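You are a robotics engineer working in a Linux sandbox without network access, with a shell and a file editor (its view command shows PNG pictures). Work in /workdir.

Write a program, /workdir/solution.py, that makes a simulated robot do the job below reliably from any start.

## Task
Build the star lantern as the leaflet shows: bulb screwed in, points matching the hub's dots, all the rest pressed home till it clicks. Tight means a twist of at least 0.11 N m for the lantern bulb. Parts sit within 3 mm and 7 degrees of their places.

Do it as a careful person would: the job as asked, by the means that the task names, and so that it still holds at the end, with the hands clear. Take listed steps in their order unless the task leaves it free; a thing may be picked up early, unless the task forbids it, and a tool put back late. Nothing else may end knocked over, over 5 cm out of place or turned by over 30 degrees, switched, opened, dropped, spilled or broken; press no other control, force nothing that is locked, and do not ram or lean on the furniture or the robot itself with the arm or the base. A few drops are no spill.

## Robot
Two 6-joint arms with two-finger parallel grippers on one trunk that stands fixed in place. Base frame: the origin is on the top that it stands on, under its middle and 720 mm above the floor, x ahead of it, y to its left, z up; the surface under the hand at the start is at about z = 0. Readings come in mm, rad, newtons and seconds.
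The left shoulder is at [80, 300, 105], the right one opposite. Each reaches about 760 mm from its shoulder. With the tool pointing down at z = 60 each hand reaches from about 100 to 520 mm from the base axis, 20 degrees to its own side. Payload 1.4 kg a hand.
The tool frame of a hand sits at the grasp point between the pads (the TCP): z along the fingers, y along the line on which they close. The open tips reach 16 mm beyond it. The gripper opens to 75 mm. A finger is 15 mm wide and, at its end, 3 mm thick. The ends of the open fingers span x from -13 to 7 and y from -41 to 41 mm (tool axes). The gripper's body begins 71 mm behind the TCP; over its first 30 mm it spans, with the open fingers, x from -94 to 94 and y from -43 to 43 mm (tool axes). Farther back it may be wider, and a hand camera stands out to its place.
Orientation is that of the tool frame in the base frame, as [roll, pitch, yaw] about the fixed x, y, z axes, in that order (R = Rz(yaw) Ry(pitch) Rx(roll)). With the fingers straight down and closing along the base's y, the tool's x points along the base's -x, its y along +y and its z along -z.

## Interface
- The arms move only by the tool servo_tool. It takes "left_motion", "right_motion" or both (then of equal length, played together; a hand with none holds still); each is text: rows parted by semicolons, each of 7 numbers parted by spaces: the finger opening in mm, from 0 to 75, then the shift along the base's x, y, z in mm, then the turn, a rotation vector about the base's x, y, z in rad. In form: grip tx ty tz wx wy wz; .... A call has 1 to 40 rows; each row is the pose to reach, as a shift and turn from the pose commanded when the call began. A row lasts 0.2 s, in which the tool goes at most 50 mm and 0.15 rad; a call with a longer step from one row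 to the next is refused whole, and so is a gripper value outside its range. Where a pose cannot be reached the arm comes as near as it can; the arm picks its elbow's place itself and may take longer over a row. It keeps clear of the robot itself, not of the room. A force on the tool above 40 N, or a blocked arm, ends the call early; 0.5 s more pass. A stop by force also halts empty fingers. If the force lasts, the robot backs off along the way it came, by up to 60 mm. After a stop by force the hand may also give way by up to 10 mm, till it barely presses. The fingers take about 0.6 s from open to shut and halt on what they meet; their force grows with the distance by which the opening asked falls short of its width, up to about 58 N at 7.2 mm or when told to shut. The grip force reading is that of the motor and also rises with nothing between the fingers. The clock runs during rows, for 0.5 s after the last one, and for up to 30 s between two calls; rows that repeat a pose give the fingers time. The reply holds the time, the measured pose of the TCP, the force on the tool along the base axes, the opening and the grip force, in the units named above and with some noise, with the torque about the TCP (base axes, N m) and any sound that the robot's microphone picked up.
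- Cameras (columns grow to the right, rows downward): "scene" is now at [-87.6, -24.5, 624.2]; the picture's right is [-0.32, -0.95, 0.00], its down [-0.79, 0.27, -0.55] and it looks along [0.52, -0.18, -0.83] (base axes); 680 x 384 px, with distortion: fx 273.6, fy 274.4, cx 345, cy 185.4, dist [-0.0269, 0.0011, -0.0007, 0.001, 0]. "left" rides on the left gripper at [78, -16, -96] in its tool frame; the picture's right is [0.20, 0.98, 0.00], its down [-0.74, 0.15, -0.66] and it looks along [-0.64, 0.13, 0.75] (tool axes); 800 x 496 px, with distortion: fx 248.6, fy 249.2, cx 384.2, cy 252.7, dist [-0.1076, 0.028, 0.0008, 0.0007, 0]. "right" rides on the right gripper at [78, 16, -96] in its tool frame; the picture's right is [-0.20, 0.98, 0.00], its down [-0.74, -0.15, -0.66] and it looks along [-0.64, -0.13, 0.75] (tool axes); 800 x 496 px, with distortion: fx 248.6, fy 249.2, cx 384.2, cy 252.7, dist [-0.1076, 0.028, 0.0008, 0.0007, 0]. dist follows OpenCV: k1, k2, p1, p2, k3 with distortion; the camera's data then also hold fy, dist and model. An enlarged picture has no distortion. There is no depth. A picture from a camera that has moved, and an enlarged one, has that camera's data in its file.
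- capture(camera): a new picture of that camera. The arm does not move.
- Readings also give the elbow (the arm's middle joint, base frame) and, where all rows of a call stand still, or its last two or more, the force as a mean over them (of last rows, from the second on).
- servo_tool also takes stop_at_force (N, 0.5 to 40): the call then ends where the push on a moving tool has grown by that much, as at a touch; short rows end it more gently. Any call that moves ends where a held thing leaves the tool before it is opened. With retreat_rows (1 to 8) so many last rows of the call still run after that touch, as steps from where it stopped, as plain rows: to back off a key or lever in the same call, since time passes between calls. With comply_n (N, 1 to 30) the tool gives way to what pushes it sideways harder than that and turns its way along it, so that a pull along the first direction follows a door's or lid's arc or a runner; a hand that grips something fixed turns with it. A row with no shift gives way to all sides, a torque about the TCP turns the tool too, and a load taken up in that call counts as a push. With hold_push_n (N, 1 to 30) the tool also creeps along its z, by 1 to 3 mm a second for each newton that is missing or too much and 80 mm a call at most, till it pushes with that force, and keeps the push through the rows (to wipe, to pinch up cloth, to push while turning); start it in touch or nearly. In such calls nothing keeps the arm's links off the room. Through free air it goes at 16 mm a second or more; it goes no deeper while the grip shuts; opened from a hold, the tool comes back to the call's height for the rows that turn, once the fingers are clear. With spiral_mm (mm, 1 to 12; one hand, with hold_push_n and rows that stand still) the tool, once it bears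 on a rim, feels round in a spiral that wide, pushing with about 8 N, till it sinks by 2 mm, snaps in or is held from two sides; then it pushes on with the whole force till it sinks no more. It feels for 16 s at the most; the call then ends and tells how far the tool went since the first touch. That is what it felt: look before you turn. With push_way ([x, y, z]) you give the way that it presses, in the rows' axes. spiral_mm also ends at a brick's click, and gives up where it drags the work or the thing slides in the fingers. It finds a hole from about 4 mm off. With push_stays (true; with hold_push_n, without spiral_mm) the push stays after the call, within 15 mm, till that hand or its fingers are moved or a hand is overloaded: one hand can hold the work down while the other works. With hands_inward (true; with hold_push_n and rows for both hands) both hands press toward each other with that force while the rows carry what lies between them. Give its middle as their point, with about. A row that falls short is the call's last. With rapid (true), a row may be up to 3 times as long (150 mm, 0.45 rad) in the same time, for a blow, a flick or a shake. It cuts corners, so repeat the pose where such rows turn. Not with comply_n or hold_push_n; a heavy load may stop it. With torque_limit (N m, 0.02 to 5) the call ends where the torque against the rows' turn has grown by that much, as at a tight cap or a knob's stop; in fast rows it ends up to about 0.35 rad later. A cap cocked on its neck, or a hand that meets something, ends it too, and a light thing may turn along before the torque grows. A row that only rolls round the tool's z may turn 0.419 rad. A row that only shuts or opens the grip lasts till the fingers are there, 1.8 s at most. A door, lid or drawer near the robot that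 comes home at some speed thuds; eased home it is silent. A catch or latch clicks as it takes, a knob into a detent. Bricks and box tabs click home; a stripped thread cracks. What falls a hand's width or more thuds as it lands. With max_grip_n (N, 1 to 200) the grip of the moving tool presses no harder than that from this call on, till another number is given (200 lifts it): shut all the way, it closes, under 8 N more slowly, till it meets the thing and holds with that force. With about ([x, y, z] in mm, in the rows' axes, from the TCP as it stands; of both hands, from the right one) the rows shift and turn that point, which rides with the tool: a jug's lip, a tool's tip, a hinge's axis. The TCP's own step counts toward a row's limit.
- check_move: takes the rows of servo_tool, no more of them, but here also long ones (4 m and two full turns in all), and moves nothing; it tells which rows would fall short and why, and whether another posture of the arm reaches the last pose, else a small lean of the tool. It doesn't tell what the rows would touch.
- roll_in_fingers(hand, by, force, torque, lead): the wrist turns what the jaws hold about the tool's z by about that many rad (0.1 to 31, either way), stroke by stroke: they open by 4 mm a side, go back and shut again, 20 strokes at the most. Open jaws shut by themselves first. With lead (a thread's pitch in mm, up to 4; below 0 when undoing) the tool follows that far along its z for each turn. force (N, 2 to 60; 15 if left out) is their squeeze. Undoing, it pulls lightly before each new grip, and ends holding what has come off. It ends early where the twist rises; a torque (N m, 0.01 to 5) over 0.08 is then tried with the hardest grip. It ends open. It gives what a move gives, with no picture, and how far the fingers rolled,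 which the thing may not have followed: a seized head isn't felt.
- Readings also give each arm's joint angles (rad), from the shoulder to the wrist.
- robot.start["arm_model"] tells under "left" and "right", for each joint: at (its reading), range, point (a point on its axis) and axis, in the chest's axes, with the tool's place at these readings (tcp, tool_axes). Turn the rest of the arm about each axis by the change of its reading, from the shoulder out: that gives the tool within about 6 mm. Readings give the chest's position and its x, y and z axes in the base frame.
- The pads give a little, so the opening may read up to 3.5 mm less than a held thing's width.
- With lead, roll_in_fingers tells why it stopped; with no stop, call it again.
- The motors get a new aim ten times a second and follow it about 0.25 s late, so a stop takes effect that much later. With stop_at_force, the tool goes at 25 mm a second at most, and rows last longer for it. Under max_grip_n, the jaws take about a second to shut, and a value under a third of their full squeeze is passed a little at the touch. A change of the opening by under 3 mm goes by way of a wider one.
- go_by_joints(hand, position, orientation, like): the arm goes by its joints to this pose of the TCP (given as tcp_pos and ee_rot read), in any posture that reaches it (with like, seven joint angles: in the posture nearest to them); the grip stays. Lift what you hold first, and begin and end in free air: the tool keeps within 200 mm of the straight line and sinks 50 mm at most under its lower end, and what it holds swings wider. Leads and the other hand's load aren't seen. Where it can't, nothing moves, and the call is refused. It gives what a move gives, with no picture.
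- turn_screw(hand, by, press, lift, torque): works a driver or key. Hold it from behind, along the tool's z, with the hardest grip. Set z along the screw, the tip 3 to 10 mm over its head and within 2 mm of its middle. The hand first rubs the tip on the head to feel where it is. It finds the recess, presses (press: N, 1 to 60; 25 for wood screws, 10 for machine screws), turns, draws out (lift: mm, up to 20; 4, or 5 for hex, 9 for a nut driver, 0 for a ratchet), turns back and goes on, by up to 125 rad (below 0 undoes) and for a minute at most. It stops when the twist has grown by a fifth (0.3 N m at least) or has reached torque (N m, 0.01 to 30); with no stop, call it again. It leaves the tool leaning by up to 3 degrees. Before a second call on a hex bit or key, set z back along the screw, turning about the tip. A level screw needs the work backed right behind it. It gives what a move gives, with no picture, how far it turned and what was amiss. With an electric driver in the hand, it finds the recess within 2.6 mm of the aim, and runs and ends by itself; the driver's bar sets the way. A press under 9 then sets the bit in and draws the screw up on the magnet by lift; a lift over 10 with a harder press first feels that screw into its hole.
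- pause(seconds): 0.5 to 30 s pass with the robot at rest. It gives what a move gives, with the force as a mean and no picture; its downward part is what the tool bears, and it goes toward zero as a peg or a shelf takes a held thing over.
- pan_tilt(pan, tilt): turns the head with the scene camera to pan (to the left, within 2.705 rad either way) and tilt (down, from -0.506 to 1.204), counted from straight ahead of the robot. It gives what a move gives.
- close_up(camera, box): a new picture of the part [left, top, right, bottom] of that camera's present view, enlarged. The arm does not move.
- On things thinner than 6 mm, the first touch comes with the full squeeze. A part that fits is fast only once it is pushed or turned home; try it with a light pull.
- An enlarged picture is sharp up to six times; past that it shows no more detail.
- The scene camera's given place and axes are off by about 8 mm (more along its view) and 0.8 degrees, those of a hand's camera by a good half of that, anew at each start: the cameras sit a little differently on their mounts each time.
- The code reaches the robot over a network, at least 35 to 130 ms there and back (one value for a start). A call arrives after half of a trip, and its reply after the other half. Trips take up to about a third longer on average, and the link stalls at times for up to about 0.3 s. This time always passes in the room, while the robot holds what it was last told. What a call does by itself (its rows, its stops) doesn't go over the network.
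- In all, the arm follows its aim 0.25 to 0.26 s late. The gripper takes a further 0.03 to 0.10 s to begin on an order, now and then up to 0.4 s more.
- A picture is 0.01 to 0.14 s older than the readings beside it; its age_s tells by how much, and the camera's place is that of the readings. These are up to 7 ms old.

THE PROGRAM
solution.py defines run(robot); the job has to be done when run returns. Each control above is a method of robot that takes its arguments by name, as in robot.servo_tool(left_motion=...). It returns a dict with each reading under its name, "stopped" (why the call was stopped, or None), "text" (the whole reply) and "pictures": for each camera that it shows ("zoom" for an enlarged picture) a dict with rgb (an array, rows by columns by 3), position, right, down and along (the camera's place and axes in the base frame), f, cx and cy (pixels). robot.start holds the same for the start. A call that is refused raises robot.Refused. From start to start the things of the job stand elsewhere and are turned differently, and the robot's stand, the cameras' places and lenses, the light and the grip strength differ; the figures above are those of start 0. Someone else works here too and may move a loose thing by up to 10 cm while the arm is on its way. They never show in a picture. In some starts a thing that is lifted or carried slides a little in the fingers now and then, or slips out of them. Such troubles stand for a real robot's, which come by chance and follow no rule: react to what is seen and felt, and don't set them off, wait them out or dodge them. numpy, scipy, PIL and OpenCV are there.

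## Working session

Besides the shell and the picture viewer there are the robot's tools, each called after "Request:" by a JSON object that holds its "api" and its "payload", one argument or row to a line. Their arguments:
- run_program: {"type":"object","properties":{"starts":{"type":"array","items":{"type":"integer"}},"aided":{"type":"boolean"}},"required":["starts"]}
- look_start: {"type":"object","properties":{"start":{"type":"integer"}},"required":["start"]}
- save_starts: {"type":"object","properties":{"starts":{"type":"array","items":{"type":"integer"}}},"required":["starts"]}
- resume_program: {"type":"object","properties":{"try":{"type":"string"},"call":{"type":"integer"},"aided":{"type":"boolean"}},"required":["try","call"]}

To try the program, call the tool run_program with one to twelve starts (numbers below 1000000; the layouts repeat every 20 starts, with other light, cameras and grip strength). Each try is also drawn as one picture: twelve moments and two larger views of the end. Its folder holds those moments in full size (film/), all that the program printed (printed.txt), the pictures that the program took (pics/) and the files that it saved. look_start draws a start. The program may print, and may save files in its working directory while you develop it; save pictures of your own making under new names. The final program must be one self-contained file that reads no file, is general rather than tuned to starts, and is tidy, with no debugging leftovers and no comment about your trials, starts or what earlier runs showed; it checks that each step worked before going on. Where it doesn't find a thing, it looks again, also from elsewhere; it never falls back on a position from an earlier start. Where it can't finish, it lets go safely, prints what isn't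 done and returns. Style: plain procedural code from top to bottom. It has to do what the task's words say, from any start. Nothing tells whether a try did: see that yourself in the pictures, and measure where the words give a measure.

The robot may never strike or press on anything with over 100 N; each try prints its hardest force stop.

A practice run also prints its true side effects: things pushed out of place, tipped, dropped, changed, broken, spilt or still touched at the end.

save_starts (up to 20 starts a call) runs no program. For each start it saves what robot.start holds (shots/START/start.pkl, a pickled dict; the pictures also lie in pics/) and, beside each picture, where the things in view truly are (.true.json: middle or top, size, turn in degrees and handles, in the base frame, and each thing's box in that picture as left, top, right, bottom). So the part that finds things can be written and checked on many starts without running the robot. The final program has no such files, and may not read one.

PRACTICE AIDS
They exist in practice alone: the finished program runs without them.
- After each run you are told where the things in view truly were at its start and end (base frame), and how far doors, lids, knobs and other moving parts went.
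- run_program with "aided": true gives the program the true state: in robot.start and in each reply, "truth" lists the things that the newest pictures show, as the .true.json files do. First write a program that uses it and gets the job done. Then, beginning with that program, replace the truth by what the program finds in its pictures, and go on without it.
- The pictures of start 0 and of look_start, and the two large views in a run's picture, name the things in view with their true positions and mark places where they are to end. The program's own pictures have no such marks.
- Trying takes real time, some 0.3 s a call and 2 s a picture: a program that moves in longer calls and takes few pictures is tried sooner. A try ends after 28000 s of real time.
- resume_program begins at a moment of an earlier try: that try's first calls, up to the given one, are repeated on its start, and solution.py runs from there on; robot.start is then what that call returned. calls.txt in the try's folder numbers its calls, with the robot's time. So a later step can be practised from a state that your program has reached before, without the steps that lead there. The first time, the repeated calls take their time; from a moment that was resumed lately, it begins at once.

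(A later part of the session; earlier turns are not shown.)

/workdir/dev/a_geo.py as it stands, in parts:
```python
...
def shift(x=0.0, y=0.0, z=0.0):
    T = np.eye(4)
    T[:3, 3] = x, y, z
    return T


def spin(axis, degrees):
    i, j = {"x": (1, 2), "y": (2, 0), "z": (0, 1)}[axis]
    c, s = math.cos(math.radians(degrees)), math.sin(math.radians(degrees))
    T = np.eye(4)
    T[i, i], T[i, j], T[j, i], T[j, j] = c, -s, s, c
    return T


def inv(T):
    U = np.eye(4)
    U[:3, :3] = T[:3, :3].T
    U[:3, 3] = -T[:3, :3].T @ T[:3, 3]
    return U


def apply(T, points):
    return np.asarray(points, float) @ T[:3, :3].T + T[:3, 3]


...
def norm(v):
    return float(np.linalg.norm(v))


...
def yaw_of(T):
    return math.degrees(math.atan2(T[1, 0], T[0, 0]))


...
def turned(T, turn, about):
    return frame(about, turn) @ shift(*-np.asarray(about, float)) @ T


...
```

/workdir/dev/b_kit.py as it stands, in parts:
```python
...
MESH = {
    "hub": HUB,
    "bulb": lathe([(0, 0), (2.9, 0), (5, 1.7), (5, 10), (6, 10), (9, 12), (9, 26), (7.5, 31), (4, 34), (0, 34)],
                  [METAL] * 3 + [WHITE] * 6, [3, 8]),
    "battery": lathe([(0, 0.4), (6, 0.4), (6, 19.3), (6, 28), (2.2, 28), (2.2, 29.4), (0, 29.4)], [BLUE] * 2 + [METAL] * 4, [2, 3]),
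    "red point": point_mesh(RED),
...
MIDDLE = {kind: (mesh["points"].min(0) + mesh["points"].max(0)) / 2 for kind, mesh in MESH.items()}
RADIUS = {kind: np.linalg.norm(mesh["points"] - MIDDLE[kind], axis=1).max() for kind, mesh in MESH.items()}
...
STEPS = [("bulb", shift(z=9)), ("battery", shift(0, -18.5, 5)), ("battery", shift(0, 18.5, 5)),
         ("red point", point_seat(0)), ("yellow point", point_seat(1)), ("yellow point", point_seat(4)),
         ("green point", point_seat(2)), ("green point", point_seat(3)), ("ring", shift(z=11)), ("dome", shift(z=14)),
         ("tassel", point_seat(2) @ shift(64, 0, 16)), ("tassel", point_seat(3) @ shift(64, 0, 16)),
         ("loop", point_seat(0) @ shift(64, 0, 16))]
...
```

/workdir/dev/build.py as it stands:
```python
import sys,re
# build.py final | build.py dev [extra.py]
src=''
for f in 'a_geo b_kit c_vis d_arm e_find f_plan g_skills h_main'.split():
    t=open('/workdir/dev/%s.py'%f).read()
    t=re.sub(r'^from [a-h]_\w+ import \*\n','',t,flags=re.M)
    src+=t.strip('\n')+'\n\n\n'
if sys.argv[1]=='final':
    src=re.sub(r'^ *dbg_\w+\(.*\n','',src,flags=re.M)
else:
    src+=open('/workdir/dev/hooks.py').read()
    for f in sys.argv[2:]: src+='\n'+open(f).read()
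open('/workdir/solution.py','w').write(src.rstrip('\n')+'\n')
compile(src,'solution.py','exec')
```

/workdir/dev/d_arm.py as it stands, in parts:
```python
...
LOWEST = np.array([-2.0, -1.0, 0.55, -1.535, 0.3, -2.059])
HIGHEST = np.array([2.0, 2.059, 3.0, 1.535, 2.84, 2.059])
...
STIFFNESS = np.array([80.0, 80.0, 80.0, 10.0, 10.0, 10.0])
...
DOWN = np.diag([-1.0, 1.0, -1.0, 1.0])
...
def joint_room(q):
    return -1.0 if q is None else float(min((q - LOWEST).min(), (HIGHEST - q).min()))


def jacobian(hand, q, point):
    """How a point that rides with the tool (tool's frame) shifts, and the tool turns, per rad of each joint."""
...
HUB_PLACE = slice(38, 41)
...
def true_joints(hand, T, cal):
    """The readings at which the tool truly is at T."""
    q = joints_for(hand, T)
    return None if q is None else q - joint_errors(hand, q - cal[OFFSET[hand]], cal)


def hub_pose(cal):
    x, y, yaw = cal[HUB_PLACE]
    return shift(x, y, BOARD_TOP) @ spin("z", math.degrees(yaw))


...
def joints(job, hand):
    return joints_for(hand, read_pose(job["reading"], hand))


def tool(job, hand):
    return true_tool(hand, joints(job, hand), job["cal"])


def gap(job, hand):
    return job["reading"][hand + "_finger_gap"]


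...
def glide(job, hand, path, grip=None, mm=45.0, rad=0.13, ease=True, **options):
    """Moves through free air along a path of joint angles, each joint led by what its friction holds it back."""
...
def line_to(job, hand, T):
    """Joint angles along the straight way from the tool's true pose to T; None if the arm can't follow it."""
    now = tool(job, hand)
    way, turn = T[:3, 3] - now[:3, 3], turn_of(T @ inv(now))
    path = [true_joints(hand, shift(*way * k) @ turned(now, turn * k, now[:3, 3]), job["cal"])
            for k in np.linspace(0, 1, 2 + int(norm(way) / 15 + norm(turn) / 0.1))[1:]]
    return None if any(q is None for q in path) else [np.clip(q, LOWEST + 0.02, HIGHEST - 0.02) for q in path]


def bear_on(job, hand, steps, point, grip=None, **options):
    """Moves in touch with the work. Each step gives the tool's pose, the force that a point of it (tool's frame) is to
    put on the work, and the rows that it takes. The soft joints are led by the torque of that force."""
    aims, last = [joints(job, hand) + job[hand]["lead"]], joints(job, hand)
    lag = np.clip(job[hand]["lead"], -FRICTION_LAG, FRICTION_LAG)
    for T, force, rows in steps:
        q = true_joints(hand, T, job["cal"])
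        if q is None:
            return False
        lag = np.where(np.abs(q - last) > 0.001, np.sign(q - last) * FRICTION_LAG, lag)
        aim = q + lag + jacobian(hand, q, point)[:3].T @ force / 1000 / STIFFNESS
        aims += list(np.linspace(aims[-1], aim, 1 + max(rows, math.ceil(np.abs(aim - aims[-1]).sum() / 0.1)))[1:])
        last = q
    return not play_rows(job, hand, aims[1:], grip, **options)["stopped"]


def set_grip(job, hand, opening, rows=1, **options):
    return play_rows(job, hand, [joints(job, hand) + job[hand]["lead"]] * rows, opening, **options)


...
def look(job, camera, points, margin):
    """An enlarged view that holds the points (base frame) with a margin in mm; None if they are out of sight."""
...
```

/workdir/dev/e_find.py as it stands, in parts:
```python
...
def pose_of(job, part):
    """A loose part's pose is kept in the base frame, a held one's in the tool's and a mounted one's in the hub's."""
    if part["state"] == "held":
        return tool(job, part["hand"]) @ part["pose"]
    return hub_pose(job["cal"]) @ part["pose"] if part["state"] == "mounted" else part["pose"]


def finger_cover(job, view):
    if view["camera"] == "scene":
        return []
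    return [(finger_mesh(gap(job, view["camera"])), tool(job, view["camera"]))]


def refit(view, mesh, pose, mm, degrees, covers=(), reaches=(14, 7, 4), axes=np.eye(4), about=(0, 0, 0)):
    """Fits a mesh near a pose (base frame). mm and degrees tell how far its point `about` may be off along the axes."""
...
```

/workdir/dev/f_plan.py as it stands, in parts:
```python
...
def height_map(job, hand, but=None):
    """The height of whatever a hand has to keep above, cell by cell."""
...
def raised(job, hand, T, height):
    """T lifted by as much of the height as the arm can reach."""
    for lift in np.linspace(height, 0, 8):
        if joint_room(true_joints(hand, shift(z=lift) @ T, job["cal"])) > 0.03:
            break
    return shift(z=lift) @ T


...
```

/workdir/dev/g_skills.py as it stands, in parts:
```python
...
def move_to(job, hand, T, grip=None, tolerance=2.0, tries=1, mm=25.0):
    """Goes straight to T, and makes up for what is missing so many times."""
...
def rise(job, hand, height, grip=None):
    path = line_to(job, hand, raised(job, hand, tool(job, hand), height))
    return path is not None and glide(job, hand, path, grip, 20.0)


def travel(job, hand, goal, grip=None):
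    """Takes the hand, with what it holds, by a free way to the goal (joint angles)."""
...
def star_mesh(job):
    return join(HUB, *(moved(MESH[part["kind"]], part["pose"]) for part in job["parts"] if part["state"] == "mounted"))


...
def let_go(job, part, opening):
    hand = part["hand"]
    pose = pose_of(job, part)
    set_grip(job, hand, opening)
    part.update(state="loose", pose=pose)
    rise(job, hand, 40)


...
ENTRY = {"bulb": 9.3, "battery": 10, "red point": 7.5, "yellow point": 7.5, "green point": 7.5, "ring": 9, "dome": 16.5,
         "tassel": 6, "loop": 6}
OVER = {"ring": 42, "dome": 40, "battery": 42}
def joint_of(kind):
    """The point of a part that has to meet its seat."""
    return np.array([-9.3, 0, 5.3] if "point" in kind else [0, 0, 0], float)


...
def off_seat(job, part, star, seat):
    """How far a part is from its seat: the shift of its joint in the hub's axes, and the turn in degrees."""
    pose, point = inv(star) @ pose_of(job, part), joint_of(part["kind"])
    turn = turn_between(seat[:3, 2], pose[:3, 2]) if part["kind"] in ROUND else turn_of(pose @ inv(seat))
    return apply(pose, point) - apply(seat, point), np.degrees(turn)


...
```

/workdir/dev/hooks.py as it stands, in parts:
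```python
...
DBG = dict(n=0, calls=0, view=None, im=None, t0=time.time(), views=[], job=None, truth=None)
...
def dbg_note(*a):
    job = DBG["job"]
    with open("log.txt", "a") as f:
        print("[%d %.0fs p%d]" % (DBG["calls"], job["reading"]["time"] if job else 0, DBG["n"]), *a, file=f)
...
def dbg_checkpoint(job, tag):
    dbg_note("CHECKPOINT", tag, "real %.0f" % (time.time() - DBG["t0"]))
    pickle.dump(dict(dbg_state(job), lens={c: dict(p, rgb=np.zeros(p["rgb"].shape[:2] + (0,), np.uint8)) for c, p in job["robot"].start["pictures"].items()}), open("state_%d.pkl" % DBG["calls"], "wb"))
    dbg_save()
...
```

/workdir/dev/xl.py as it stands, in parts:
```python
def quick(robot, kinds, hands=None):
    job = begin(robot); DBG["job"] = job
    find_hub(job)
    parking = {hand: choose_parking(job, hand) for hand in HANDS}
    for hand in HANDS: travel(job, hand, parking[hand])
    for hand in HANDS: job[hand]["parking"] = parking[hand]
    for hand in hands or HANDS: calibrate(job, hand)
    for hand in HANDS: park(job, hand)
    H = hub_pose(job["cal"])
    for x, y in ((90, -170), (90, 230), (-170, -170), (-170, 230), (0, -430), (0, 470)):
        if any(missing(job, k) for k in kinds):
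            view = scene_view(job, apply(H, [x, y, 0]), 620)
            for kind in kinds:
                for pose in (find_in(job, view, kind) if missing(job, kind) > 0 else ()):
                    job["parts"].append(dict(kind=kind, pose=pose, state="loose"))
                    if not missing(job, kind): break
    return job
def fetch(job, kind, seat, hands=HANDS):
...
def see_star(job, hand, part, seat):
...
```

View /workdir/pics/a.png

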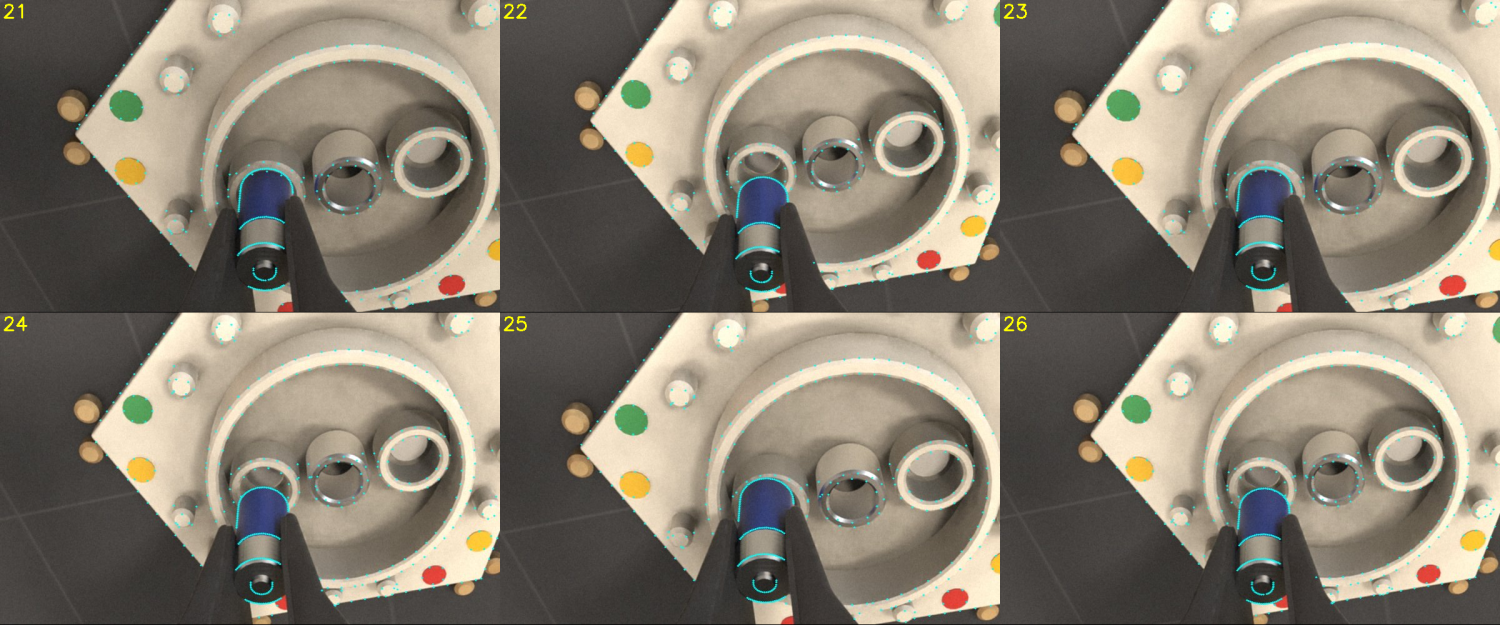

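```bash
cd /workdir; python3 - <<'EOF'
p='dev/d_arm.py'; s=open(p).read()
s=s.replace('''    return None if any(q is None for q in path) else [np.clip(q, LOWEST + 0.02, HIGHEST - 0.02) for q in path]''','''    return path if min(map(joint_room, path)) > min(0.01, joint_room(joints(job, hand)) - 0.01) else None''')
s=s.replace('''        if q is None:
            return False
        lag =''','''        if joint_room(q) < 0.005:
            return False
        lag =''')
open(p,'w').write(s)
EOF
cat > dev/x4.py <<'EOF'
UP = np.array([0.0, 0.0, 1.0])
# kind: radius of the joint (below 0 where the part has the hole), tilt in degrees, bearings
JOINT = {"bulb": (5, 10, range(0, 360, 45)), "battery": (6, 12, range(0, 360, 45)), "ring": (-32, 4, range(0, 360, 45)), "dome": (-36, 4, range(0, 360, 45)),
         "tassel": (-3.6, 12, (45, -45)), "loop": (-3.6, 12, (45, -45, 135, -135)), "red point": (-3, 7, (0,)), "yellow point": (-3, 7, (0,)), "green point": (-3, 7, (0,))}
def tilted(part, base, way, along, height, tilt):
    kind = part["kind"]; r = JOINT[kind][0]
    pivot = apply(base, joint_of(kind)) + r * way
    return shift(*(way * along + UP * height)) @ turned(base, np.cross(UP, way) * math.radians(tilt) * np.sign(r), pivot) @ inv(part["pose"])
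def trials(job, part, put, seat, tilts):
    hand, kind = part["hand"], part["kind"]
    r, full, bearings = JOINT[kind]; e = ENTRY[kind]
    star = hub_pose(job["cal"])
    travel(job, hand, true_joints(hand, raised(job, hand, star @ seat @ inv(part["pose"]), OVER.get(kind, 35)), job["cal"]))
    star = see_star(job, hand, part, seat)
    dbg_checkpoint(job, "hover " + kind)
    tip = apply(part["pose"], joint_of(kind))
    def show(tag):
        off, turn = off_seat(job, part, star, seat)
        dbg_note("  ", tag, (off - [0, 0, e]).round(2), turn.round(1))
        return off - [0, 0, e]
    heights = height_map(job, hand)
    for trial, tilt in enumerate(tilts + [1] * 3):
        tilt *= full
        ways = [(star @ seat @ spin("z", b))[:3, 0] for b in bearings]
        ways = sorted(ways, key=lambda w: -min(0.25, joint_room(true_joints(hand, tilted(part, star @ seat, w, 0, e + 8, full), job["cal"]))) + 0.05 * np.random.rand())
        way = ways[0]
        if joint_room(true_joints(hand, tilted(part, star @ seat, way, 0, e + 8, tilt), job["cal"])) < 0.04: tilt = 0
        def pose(along, height, tilt): return tilted(part, star @ seat, way, along, height, tilt)
        back = (1.0 if "point" in kind else 1.8 if abs(r) < 5 else 2.5) * (tilt > 0)
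        dip = abs(r) * math.sin(math.radians(tilt))
        dbg_note("TRIAL", kind, "tilt", tilt, "way", way.round(2))
        move_to(job, hand, pose(-back + 1.5 * ("point" in kind), e + 8, tilt), tries=0)
        star = see_star(job, hand, part, seat)
        move_to(job, hand, pose(-back, e + 2.5, tilt), tolerance=1.0, tries=1, mm=5)
        bear_on(job, hand, [(pose(-back, e - dip - 1, tilt), -UP * 0.5, 3), (pose(-back, e - dip - 1.5, tilt), -UP, 2)], tip)
        star = see_star(job, hand, part, seat)
        show("touch")
        steps = []
        if tilt:
            steps = [(pose(0, e - 2 * dip - .5, tilt), way * 1.5 - UP, 6), (pose(0, e - 2 * dip - .5, tilt / 2), way * 1.5 - UP, 4), (pose(0, e - 3, 0), way - UP, 4)]
        bear_on(job, hand, steps + [(pose(0, e - 4, 0), -UP * 2, 3), (pose(0, e - 4, 0), -UP * 2, 1)], tip)
        star = see_star(job, hand, part, seat)
        off = show("END  ")
        if trial >= len(tilts) - 1 and off[2] < -1.6 and norm(off[:2]) < 1.6: break
        rise(job, hand, 12 - off[2] / 2)
    else:
        return False
    dbg_checkpoint(job, "in " + kind)
    here = shift(*-(star[:3, :3] @ (off * [0, 0, 1] + [0, 0, e]))) @ tool(job, hand)
    for f in (3, 6) if kind == "bulb" else (4, 8, 12, 16, 20, 25, 30):
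        T = tool(job, hand)
        bear_on(job, hand, [(shift(z=-2) @ T, -UP * f, 2), (shift(z=-2) @ T, -UP * f, 2)], tip)
        show("press %d" % f)
    bear_on(job, hand, [(tool(job, hand), -UP * 0, 4)], tip)
    star = see_star(job, hand, part, seat)
    show("unloaded")
    return star
def tbulb():
    t = [t for t in DBG["truth"] or [] if "bulb" in t["name"]]
    return (t[0]["centre"], t[0]["yaw"], t[0]["tilt"]) if t else None
def screw(job, part, star, seat):
    hand = part["hand"]
    axis = apply(star, [0, 0, 0]); top = pose_of(job, part)[2, 3]
    def pose(yaw, z): return shift(axis[0], axis[1], z) @ spin("z", yaw) @ DOWN @ shift(-1, 0, -11)
    now = yaw_of(tool(job, hand) @ inv(DOWN)); z = top + 21
    ok = lambda a: joint_room(true_joints(hand, pose(a, z), job["cal"])) > 0.06
    hi = lo = now
    while ok(hi + 5) and hi < now + 360: hi += 5
    while ok(lo - 5) and lo > now - 360: lo -= 5
    mid = (hi + lo) / 2; hi, lo = min(hi, mid + 80), max(lo, mid - 80)
    dbg_note("SCREW range", lo, now, hi, tbulb())
    def wrench():
        q = joints(job, hand); J = jacobian(hand, q, [0, 0, 0]); J[:3] /= 1000
        return np.linalg.solve(J.T, job[hand]["lead"] * STIFFNESS)
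    for stroke, force in enumerate((8, 8, 8, 8, 8, 8, 12, 16, 24, 40)):
        z = apply(tool(job, hand), [1, 0, 11])[2]
        set_grip(job, hand, 32)
        glide(job, hand, [true_joints(hand, pose(a, z), job["cal"]) for a in np.linspace(now, hi, 20)[1:]])
        set_grip(job, hand, 0, max_grip_n=force)
        dbg_note("stroke", stroke, force, gap(job, hand), job["reading"][hand + "_grasp_force"], "z %.1f" % z, tbulb())
        pieces = np.linspace(hi, lo, 5)
        for a, b in zip(pieces, pieces[1:]):
            bear_on(job, hand, [(pose(c, z - 0.5), -UP * 2, 1) for c in np.linspace(a, b, 9)[1:]], np.zeros(3))
            dbg_note("   yaw %.0f %.1f" % (b, yaw_of(tool(job, hand) @ inv(DOWN))), "z %.1f" % apply(tool(job, hand), [1, 0, 11])[2], "M", job["reading"][hand + "_moment"], wrench().round(2), tbulb())
        now = lo
        bear_on(job, hand, [(tool(job, hand), -UP * 0, 2)], np.zeros(3))
        look(job, hand, axis + [0, 0, 20], 45)
def finish(job, part, put, seat):
    hand, kind = part["hand"], part["kind"]
    let_go(job, part, put["opening"])
    H = hub_pose(job["cal"])
    view = look(job, hand, apply(H @ seat, MIDDLE[kind]), RADIUS[kind] + 35)
    star, _, _ = refit(view, star_mesh(job), H, 3, 0.6, finger_cover(job, view) + [(MESH[kind], H @ seat)], (24, 12, 6, 4))
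    part["pose"], quality, _ = refit(view, MESH[kind], star @ seat, 3, 3, finger_cover(job, view) + [(star_mesh(job), star)], (24, 12, 6, 4))
    dbg_note("RESULT", kind, "%.2f" % quality, *(v.round(2) for v in off_seat(job, part, star, seat)))
    part.update(state="mounted", pose=seat)
def dev_run(robot):
    job = quick(robot, [])
    x, y = job["cal"][HUB_PLACE][:2]
    which = WHICH[(round((x - 283) / 50), round(y / 50))]
    kinds = {STEPS[i][0] for i in which}
    stock(job, kinds)
    for i in which:
        kind, seat = STEPS[i]
        part, put, seat = fetch(job, kind, seat)
        if part is None: continue
        star = trials(job, part, put, seat, [0, 1] if kind in ("bulb", "battery") or len(which) > 4 and "point" in kind else [0, 1, 0, 1])
        if star is False: break
        if kind == "bulb": screw(job, part, star, seat)
        finish(job, part, put, seat)
WHICH = {(1, -1): [0, 1], (1, -5): [3, 12, 6, 10], (2, -2): [0, 1], (2, -4): [4, 6, 8, 9], (0, -2): [3, 12, 8, 9]}
EOF
python3 - <<'EOF'
p='/workdir/dev/xl.py'; s=open(p).read()
s=s.replace('''    H = hub_pose(job["cal"])
    for x, y in ((90, -170)''','''    return stock(job, kinds)
def stock(job, kinds):
    H = hub_pose(job["cal"])
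    for x, y in ((90, -170)''')
open(p,'w').write(s)
EOF
python3 dev/build.py dev dev/xl.py dev/x4.py; cd dev; python3 t_plan.py 0 1 2 3 4 5 6 7 8 9 10 11 12 13 14 15 16 17 18 19 2>&1 | cut -c1-330
```

```text
0 [ 383. -100.] [0.8, -1.2] bul:r2 bat:r4 bat:r2 red:l19* yel:r3 yel:l10* gre:l6 gre:l11* rin:r0 dom:r1 tas:r1 tas:r31* loo:r2 16s
1 [ 383. -200.] [0.3, -1.2] bul:r0 bat:r4 bat:r10 red:r8* yel:r7 yel:r12 gre:r5 gre:l12* rin:r0 dom:r4 tas:r30* tas:r31* loo:r2 22s
2 [333. 150.] [1.2, -0.2] bul:l0 bat:l2 bat:l4 red:l11 yel:l3 yel:l5 gre:l7 gre:l2 rin:l3 dom:r4 tas:l21* tas:NONE([136.0, -218.0, 9.0], -62.0, 66) loo:l3 15s
3 [ 383. -200.] [0.3, -1.2] bul:r0 bat:r2 bat:? red:r7 yel:r3 yel:r3 gre:r4 gre:l11* rin:r0 dom:r1 tas:r29* tas:NONE([359.0, -335.0, 18.0], 80.0, 63) loo:r2 17s
4 [333. -50.] [1.2, -1.2] bul:r0 bat:r6 bat:r2 red:l13* yel:l3 yel:r4 gre:l4 gre:l4 rin:r0 dom:r1 tas:r1 tas:r6 loo:r3 2s
5 [ 383. -200.] [0.3, -1.2] bul:r1 bat:r2 bat:r2 red:l14* yel:r6 yel:r3 gre:r4 gre:l11* rin:r0 dom:r2 tas:r31* tas:r14* loo:r2 21s
6 [ 383. -200.] [0.3, -1.2] bul:r11* bat:r2 bat:r2 red:r15* yel:r2 yel:NONE([639.0, 120.0, 13.0], 61.0, 0) gre:l10 gre:NONE([382.0, -69.0, 22.0], 130.0, 0) rin:r0 dom:r1 tas:r1 tas:r39* loo:r2 12s
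7 [ 383. -100.] [0.8, -1.2] bul:r1 bat:r4 bat:r2 red:l10* yel:l5 yel:l10* gre:r4 gre:r6 rin:r0 dom:r2 tas:r12 tas:l32* loo:r2 17s
8 [ 283. -200.] [0.3, -1.2] bul:r0 bat:r2 bat:? red:r2 yel:r6 yel:l9* gre:r6 gre:l11* rin:r0 dom:r0 tas:r1 tas:NONE([177.0, -344.0, 18.0], 130.0, 63) loo:r0 13s
9 [ 383. -200.] [0.3, -1.2] bul:r2 bat:r2 bat:r2 red:l8* yel:r5 yel:r3 gre:r4 gre:l11* rin:r0 dom:r2 tas:r1 tas:r3 loo:r2 5s
10 [ 283. -100.] [0.8, -1.2] bul:r0 bat:r5 bat:r2 red:l7 yel:l5 yel:l12* gre:r4 gre:l6 rin:r0 dom:r0 tas:r1 tas:r12 loo:r1 12s
11 [ 383. -100.] [0.8, -1.2] bul:r0 bat:r4 bat:r3 red:l10* yel:l6 yel:r10 gre:l7 gre:NONE([94.0, -112.0, 13.0], -161.0, 0) rin:r0 dom:r2 tas:r29* tas:r32* loo:r2 18s
12 [ 383. -200.] [0.3, -1.2] bul:r2 bat:r2 bat:r2 red:r1 yel:r6 yel:r5 gre:r4 gre:l11* rin:r1 dom:r1 tas:r39* tas:NONE([382.0, -404.0, 18.0], 83.0, 81) loo:r2 19s
13 [ 383. -100.] [0.8, -1.2] bul:r1 bat:r4 bat:? red:l11* yel:l3 yel:r3 gre:l6 gre:l11* rin:r0 dom:r2 tas:r1 tas:l23* loo:r2 13s
14 [333. 150.] [1.2, -0.2] bul:r7* bat:r6 bat:r10* red:l2 yel:l2 yel:l10* gre:l5 gre:l8 rin:l1 dom:r4 tas:l12* tas:NONE([118.0, 121.0, 9.0], -23.0, 79) loo:l3 7s
15 [ 383. -100.] [0.8, -1.2] bul:r0 bat:r4 bat:l6 red:l9* yel:l4 yel:l10* gre:l6 gre:l18* rin:r0 dom:r2 tas:r1 tas:r1 loo:r2 6s
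16 [ 383. -100.] [0.8, -1.2] bul:r0 bat:r4 bat:NONE([460.0, -499.0, 6.0], -180.0, 90) red:l13* yel:l3 yel:r5 gre:l7 gre:NONE([138.0, -15.0, 13.0], -97.0, 0) rin:r0 dom:r1 tas:r1 tas:r1 loo:r2 2s
17 [ 383. -200.] [0.3, -1.2] bul:r1 bat:r2 bat:r2 red:l12* yel:r3 yel:l9* gre:r4 gre:r5 rin:r0 dom:r4 tas:r1 tas:r16 loo:r2 15s
18 [ 333. -250.] [0.2, -1.2] bul:r0 bat:r2 bat:r2 red:r2 yel:r2 yel:r2 gre:r4 gre:l11* rin:r0 dom:r2 tas:r1 tas:NONE([200.0, -302.0, 18.0], -67.0, 81) loo:r1 3s
19 [ 283. -200.] [0.3, -1.2] bul:r0 bat:r2 bat:r2 red:r7 yel:l8 yel:l9* gre:r4 gre:l11* rin:r0 dom:r2 tas:r1 tas:NONE([97.0, -577.0, 9.0], 178.0, 11) loo:r0 11s
```

Request:
{"api": "run_program", "payload": {
  "starts": [4,18,9,10,15],
  "aided": true
}}

```text
start 4: the program ran to its end; ended at 418 s after 241 calls; force stops 0; side effects: small tee was pushed out of place; sl cell2 is still touched; picture: runs/013_start4/film.png
truly, at the start (base frame, mm): red star point middle [398.0, 180.0, 22.0], turned 9.0 degrees; yellow star point middle [170.0, -21.0, 21.0], turned -83.0 degrees; yellow star point middle [288.0, 167.0, 22.0], turned -115.0 degrees; green star point middle [484.0, 326.0, 22.0], turned 163.0 degrees; green star point middle [130.0, 181.0, 14.0], turned 65.0 degrees; lantern bulb middle [180.0, -111.0, 26.0], turned -115.0 degrees; short battery middle [256.0, -290.0, 24.0], turned -150.0 degrees; short battery middle [454.0, -218.0, 24.0], turned 175.0 degrees; locking ring middle [359.0, -191.0, 19.0], turned 23.0 degrees; lantern dome middle [389.0, -332.0, 39.0], turned -28.0 degrees; tassel middle [327.0, -492.0, 9.0], turned -14.0 degrees; tassel middle [145.0, -279.0, 9.0], turned 175.0 degrees; hanging loop middle [226.0, -380.0,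 30.0], turned -90.0 degrees; star lantern leaflet middle [603.0, -360.0, 133.0], turned -90.0 degrees; lantern hub middle [327.0, -50.0, 19.0], turned -90.0 degrees; black project board middle [335.0, -50.0, 15.0], turned -90.0 degrees
truly, at the end (base frame, mm): red star point middle [530.0, 46.0, 22.0], turned -44.0 degrees; yellow star point middle [144.0, 51.0, 13.0], turned -73.0 degrees; yellow star point middle [452.0, 125.0, 22.0], turned -168.0 degrees; green star point middle [546.0, 318.0, 13.0], turned -151.0 degrees; green star point middle [129.0, 181.0, 13.0], turned 65.0 degrees; lantern bulb middle [307.0, -48.0, 36.0], turned 55.0 degrees; short battery middle [71.0, -136.0, 24.0], turned 158.0 degrees; short battery middle [335.0, -66.0, 49.0], turned 30.0 degrees; locking ring middle [213.0, -159.0, 19.0], turned -29.0 degrees; lantern dome middle [133.0, -267.0, 39.0], turned -68.0 degrees; tassel middle [319.0, -503.0, 9.0], turned -10.0 degrees; tassel middle [-40.0, -102.0, 9.0], turned 147.0 degrees; hanging loop middle [-19.0, -163.0, 30.0], turned -144.0 degrees; lantern hub middle [301.0, -51.0, 19.0], turned -59.0 degrees; black project board middle [309.0, -50.0, 15.0], turned -143.0 degrees; small yellow t-shirt middle [621.0, -52.0, 33.0], its own corners (two of the hem, then the upper outer ends) [[560.0, -104.0, 2.0], [612.0, -55.0, 4.0], [700.0, -84.0, 1.0], [581.0, -48.0, 16.0]], the middle of its top edge [698.0, -6.0, 5.0], 17% lying open

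start 18: the program ran to its end; ended at 133 s after 111 calls; force stops 0; side effects: none; picture: runs/013_start18/film.png
truly, at the start (base frame, mm): red star point middle [146.0, 127.0, 17.0], turned -108.0 degrees; yellow star point middle [417.0, -68.0, 22.0], turned 8.0 degrees; yellow star point middle [170.0, -193.0, 21.0], turned -78.0 degrees; green star point middle [302.0, -41.0, 22.0], turned -166.0 degrees; green star point middle [316.0, 199.0, 13.0], turned -39.0 degrees; lantern bulb middle [433.0, -381.0, 26.0], turned 5.0 degrees; short battery middle [291.0, -371.0, 24.0], turned 111.0 degrees; short battery middle [183.0, -639.0, 15.0], turned 179.0 degrees; locking ring middle [355.0, -465.0, 19.0], turned -90.0 degrees; lantern dome middle [418.0, -606.0, 39.0], turned -67.0 degrees; tassel middle [200.0, -302.0, 18.0], turned -67.0 degrees; tassel middle [134.0, -473.0, 9.0], turned -83.0 degrees; hanging loop middle [226.0, -580.0, 30.0], turned -90.0 degrees; lantern hub middle [327.0, -250.0, 19.0], turned -90.0 degrees; black project board middle [335.0, -250.0, 15.0], turned -90.0 degrees; small yellow t-shirt middle [606.0, -171.0, 32.0], its own corners (two of the hem, then the upper outer ends) [[527.0, -175.0, 1.0], [599.0, -167.0, 1.0], [655.0, -269.0, 1.0], [551.0, -94.0, 1.0]], the middle of its top edge [690.0, -194.0, 5.0], 21% lying open
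truly, at the end (base frame, mm): red star point middle [146.0, 127.0, 17.0], turned -108.0 degrees; yellow star point middle [417.0, -68.0, 22.0], turned 8.0 degrees; yellow star point middle [170.0, -193.0, 21.0], turned -78.0 degrees; green star point middle [269.0, -204.0, 22.0], turned 54.0 degrees; green star point middle [316.0, 199.0, 13.0], turned -39.0 degrees; lantern bulb middle [433.0, -381.0, 26.0], turned 5.0 degrees; short battery middle [291.0, -371.0, 24.0], turned 111.0 degrees; locking ring middle [355.0, -465.0, 19.0], turned -90.0 degrees; tassel middle [200.0, -302.0, 18.0], turned -68.0 degrees; tassel middle [134.0, -473.0, 9.0], turned -83.0 degrees; lantern hub middle [327.0, -250.0, 19.0], turned -90.0 degrees; black project board middle [335.0, -250.0, 15.0], turned -90.0 degrees

start 9: the program ran to its end; ended at 300 s after 283 calls; force stops 0; side effects: none; picture: runs/013_start9/film.png
truly, at the start (base frame, mm): red star point middle [456.0, 237.0, 13.0], turned 18.0 degrees; yellow star point middle [484.0, -69.0, 22.0], turned -114.0 degrees; yellow star point middle [249.0, -228.0, 22.0], turned 154.0 degrees; green star point middle [326.0, 158.0, 22.0], turned -4.0 degrees; green star point middle [240.0, -1.0, 22.0], turned 15.0 degrees; lantern bulb middle [496.0, -145.0, 26.0], turned 36.0 degrees; short battery middle [366.0, -603.0, 15.0], turned -131.0 degrees; short battery middle [309.0, -329.0, 24.0], turned -162.0 degrees; locking ring middle [419.0, -349.0, 19.0], turned -160.0 degrees; lantern dome middle [405.0, -530.0, 39.0], turned -90.0 degrees; tassel middle [205.0, -408.0, 10.0], turned 105.0 degrees; tassel middle [427.0, -619.0, 9.0], turned -48.0 degrees; hanging loop middle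 [276.0, -530.0, 30.0], turned -90.0 degrees; lantern hub middle [377.0, -200.0, 19.0], turned -90.0 degrees; black project board middle [385.0, -200.0, 15.0], turned -90.0 degrees; small yellow t-shirt middle [656.0, -121.0, 32.0], its own corners (two of the hem, then the upper outer ends) [[577.0, -125.0, 1.0], [649.0, -117.0, 1.0], [705.0, -219.0, 1.0], [601.0, -44.0, 1.0]], the middle of its top edge [740.0, -144.0, 5.0], 21% lying open
truly, at the end (base frame, mm): red star point middle [456.0, 237.0, 13.0], turned 18.0 degrees; yellow star point middle [407.0, -125.0, 22.0], turned -18.0 degrees; yellow star point middle [249.0, -228.0, 22.0], turned 154.0 degrees; green star point middle [326.0, 159.0, 22.0], turned -4.0 degrees; green star point middle [319.0, -154.0, 22.0], turned 55.0 degrees; lantern bulb middle [496.0, -145.0, 26.0], turned 36.0 degrees; short battery middle [309.0, -329.0, 24.0], turned -162.0 degrees; locking ring middle [383.0, -200.0, 32.0], turned -161.0 degrees; lantern dome middle [383.0, -200.0, 55.0], turned -45.0 degrees; tassel middle [205.0, -408.0, 10.0], turned 106.0 degrees; lantern hub middle [378.0, -200.0, 19.0], turned -90.0 degrees; black project board middle [385.0, -200.0, 15.0], turned -90.0 degrees; small yellow t-shirt middle [656.0, -121.0, 32.0], its own corners (two of the hem, then the upper outer ends) [[577.0, -125.0, 1.0], [649.0, -117.0, 1.0], [705.0, -219.0, 1.0], [601.0, -44.0, 1.0]], the middle of its top edge [740.0, -144.0, 5.0], 21% lying open; star lantern leaflet middle [653.0, -510.0, 133.0], turned -90.0 degrees

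start 10: the program ran to its end; ended at 137 s after 117 calls; force stops 0; side effects: sl point1 is still touched; picture: runs/013_start10/film.png
truly, at the start (base frame, mm): red star point middle [363.0, 155.0, 22.0], turned -90.0 degrees; yellow star point middle [505.0, 170.0, 13.0], turned -15.0 degrees; yellow star point middle [334.0, 324.0, 13.0], turned 76.0 degrees; green star point middle [176.0, 242.0, 22.0], turned 66.0 degrees; green star point middle [146.0, 20.0, 22.0], turned 63.0 degrees; lantern bulb middle [278.0, -491.0, 17.0], turned 130.0 degrees; short battery middle [386.0, -220.0, 24.0], turned 135.0 degrees; short battery middle [332.0, -515.0, 15.0], turned 135.0 degrees; locking ring middle [136.0, -162.0, 19.0], turned 120.0 degrees; lantern dome middle [311.0, -222.0, 39.0], turned 73.0 degrees; tassel middle [93.0, -472.0, 12.0], turned -60.0 degrees; tassel middle [160.0, -316.0, 18.0], turned 85.0 degrees; hanging loop middle [176.0, -430.0, 30.0], turned -90.0 degrees; star lantern leaflet middle [553.0, -410.0, 133.0], turned -90.0 degrees; small yellow t-shirt middle [556.0, -21.0, 32.0], its own corners (two of the hem, then the upper outer ends) [[477.0, -25.0, 1.0], [549.0, -17.0, 1.0], [605.0, -119.0, 1.0], [501.0, 56.0, 1.0]], the middle of its top edge [640.0, -44.0, 5.0], 21% lying open; lantern hub middle [277.0, -100.0, 19.0], turned -90.0 degrees
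truly, at the end (base frame, mm): red star point middle [365.0, -102.0, 39.0], turned -90.0 degrees; yellow star point middle [505.0, 170.0, 13.0], turned -15.0 degrees; yellow star point middle [334.0, 324.0, 13.0], turned 76.0 degrees; green star point middle [176.0, 242.0, 22.0], turned 66.0 degrees; green star point middle [146.0, 20.0, 22.0], turned 63.0 degrees; lantern bulb middle [278.0, -491.0, 17.0], turned 130.0 degrees; short battery middle [386.0, -220.0, 24.0], turned 135.0 degrees; short battery middle [332.0, -515.0, 15.0], turned 135.0 degrees; locking ring middle [136.0, -162.0, 19.0], turned 120.0 degrees; lantern dome middle [280.0, -285.0, 39.0], turned 72.0 degrees; tassel middle [93.0, -473.0, 12.0], turned -60.0 degrees; hanging loop middle [176.0, -430.0, 30.0], turned -90.0 degrees; lantern hub middle [277.0, -100.0, 19.0], turned -90.0 degrees; black project board middle [285.0, -100.0, 15.0], turned -90.0 degrees; small yellow t-shirt middle [556.0, -21.0, 32.0], its own corners (two of the hem, then the upper outer ends) [[477.0, -25.0, 1.0], [549.0, -17.0, 1.0], [605.0, -119.0, 1.0], [501.0, 56.0, 1.0]], the middle of its top edge [640.0, -44.0, 5.0], 21% lying open; star lantern leaflet middle [553.0, -410.0, 133.0], turned -90.0 degrees

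start 15: the program ran to its end; ended at 343 s after 184 calls; force stops 0; side effects: small tee was pushed out of place; picture: runs/013_start15/film.png
truly, at the start (base frame, mm): red star point middle [393.0, 290.0, 20.0], turned 2.0 degrees; yellow star point middle [514.0, 319.0, 13.0], turned 108.0 degrees; yellow star point middle [187.0, -33.0, 15.0], turned 118.0 degrees; green star point middle [194.0, 144.0, 16.0], turned 145.0 degrees; green star point middle [571.0, 177.0, 16.0], turned -3.0 degrees; lantern bulb middle [338.0, -185.0, 26.0], turned -26.0 degrees; short battery middle [505.0, -33.0, 24.0], turned 171.0 degrees; short battery middle [216.0, -242.0, 15.0], turned -107.0 degrees; locking ring middle [405.0, -315.0, 19.0], turned -90.0 degrees; lantern dome middle [499.0, -211.0, 39.0], turned 3.0 degrees; tassel middle [225.0, -202.0, 17.0], turned 91.0 degrees; tassel middle [351.0, -524.0, 9.0], turned 29.0 degrees; hanging loop middle [276.0, -430.0, 30.0], turned -90.0 degrees; lantern hub middle [377.0, -100.0, 19.0], turned -90.0 degrees; black project board middle [385.0, -100.0, 15.0], turned -90.0 degrees; star lantern leaflet middle [653.0, -410.0, 133.0], turned -90.0 degrees
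truly, at the end (base frame, mm): red star point middle [564.0, 283.0, 13.0], turned 66.0 degrees; yellow star point middle [523.0, 328.0, 13.0], turned 104.0 degrees; yellow star point middle [184.0, -17.0, 13.0], turned 135.0 degrees; green star point middle [196.0, 146.0, 13.0], turned 151.0 degrees; green star point middle [734.0, -16.0, 13.0], turned -28.0 degrees; lantern bulb middle [373.0, -99.0, 34.0], turned 12.0 degrees; short battery middle [501.0, -145.0, 24.0], turned 123.0 degrees; locking ring middle [226.0, -266.0, 19.0], turned -138.0 degrees; lantern dome middle [367.0, -263.0, 39.0], turned -44.0 degrees; tassel middle [123.0, -96.0, 9.0], turned -175.0 degrees; lantern hub middle [368.0, -103.0, 19.0], turned -51.0 degrees; black project board middle [371.0, -101.0, 15.0], turned -138.0 degrees; small yellow t-shirt middle [674.0, -100.0, 34.0], its own corners (two of the hem, then the upper outer ends) [[607.0, -139.0, 2.0], [664.0, -98.0, 2.0], [747.0, -148.0, 1.0], [638.0, -83.0, 14.0]], the middle of its top edge [753.0, -74.0, 5.0], 17% lying open; star lantern leaflet middle [653.0, -410.0, 133.0], turned -90.0 degrees
```

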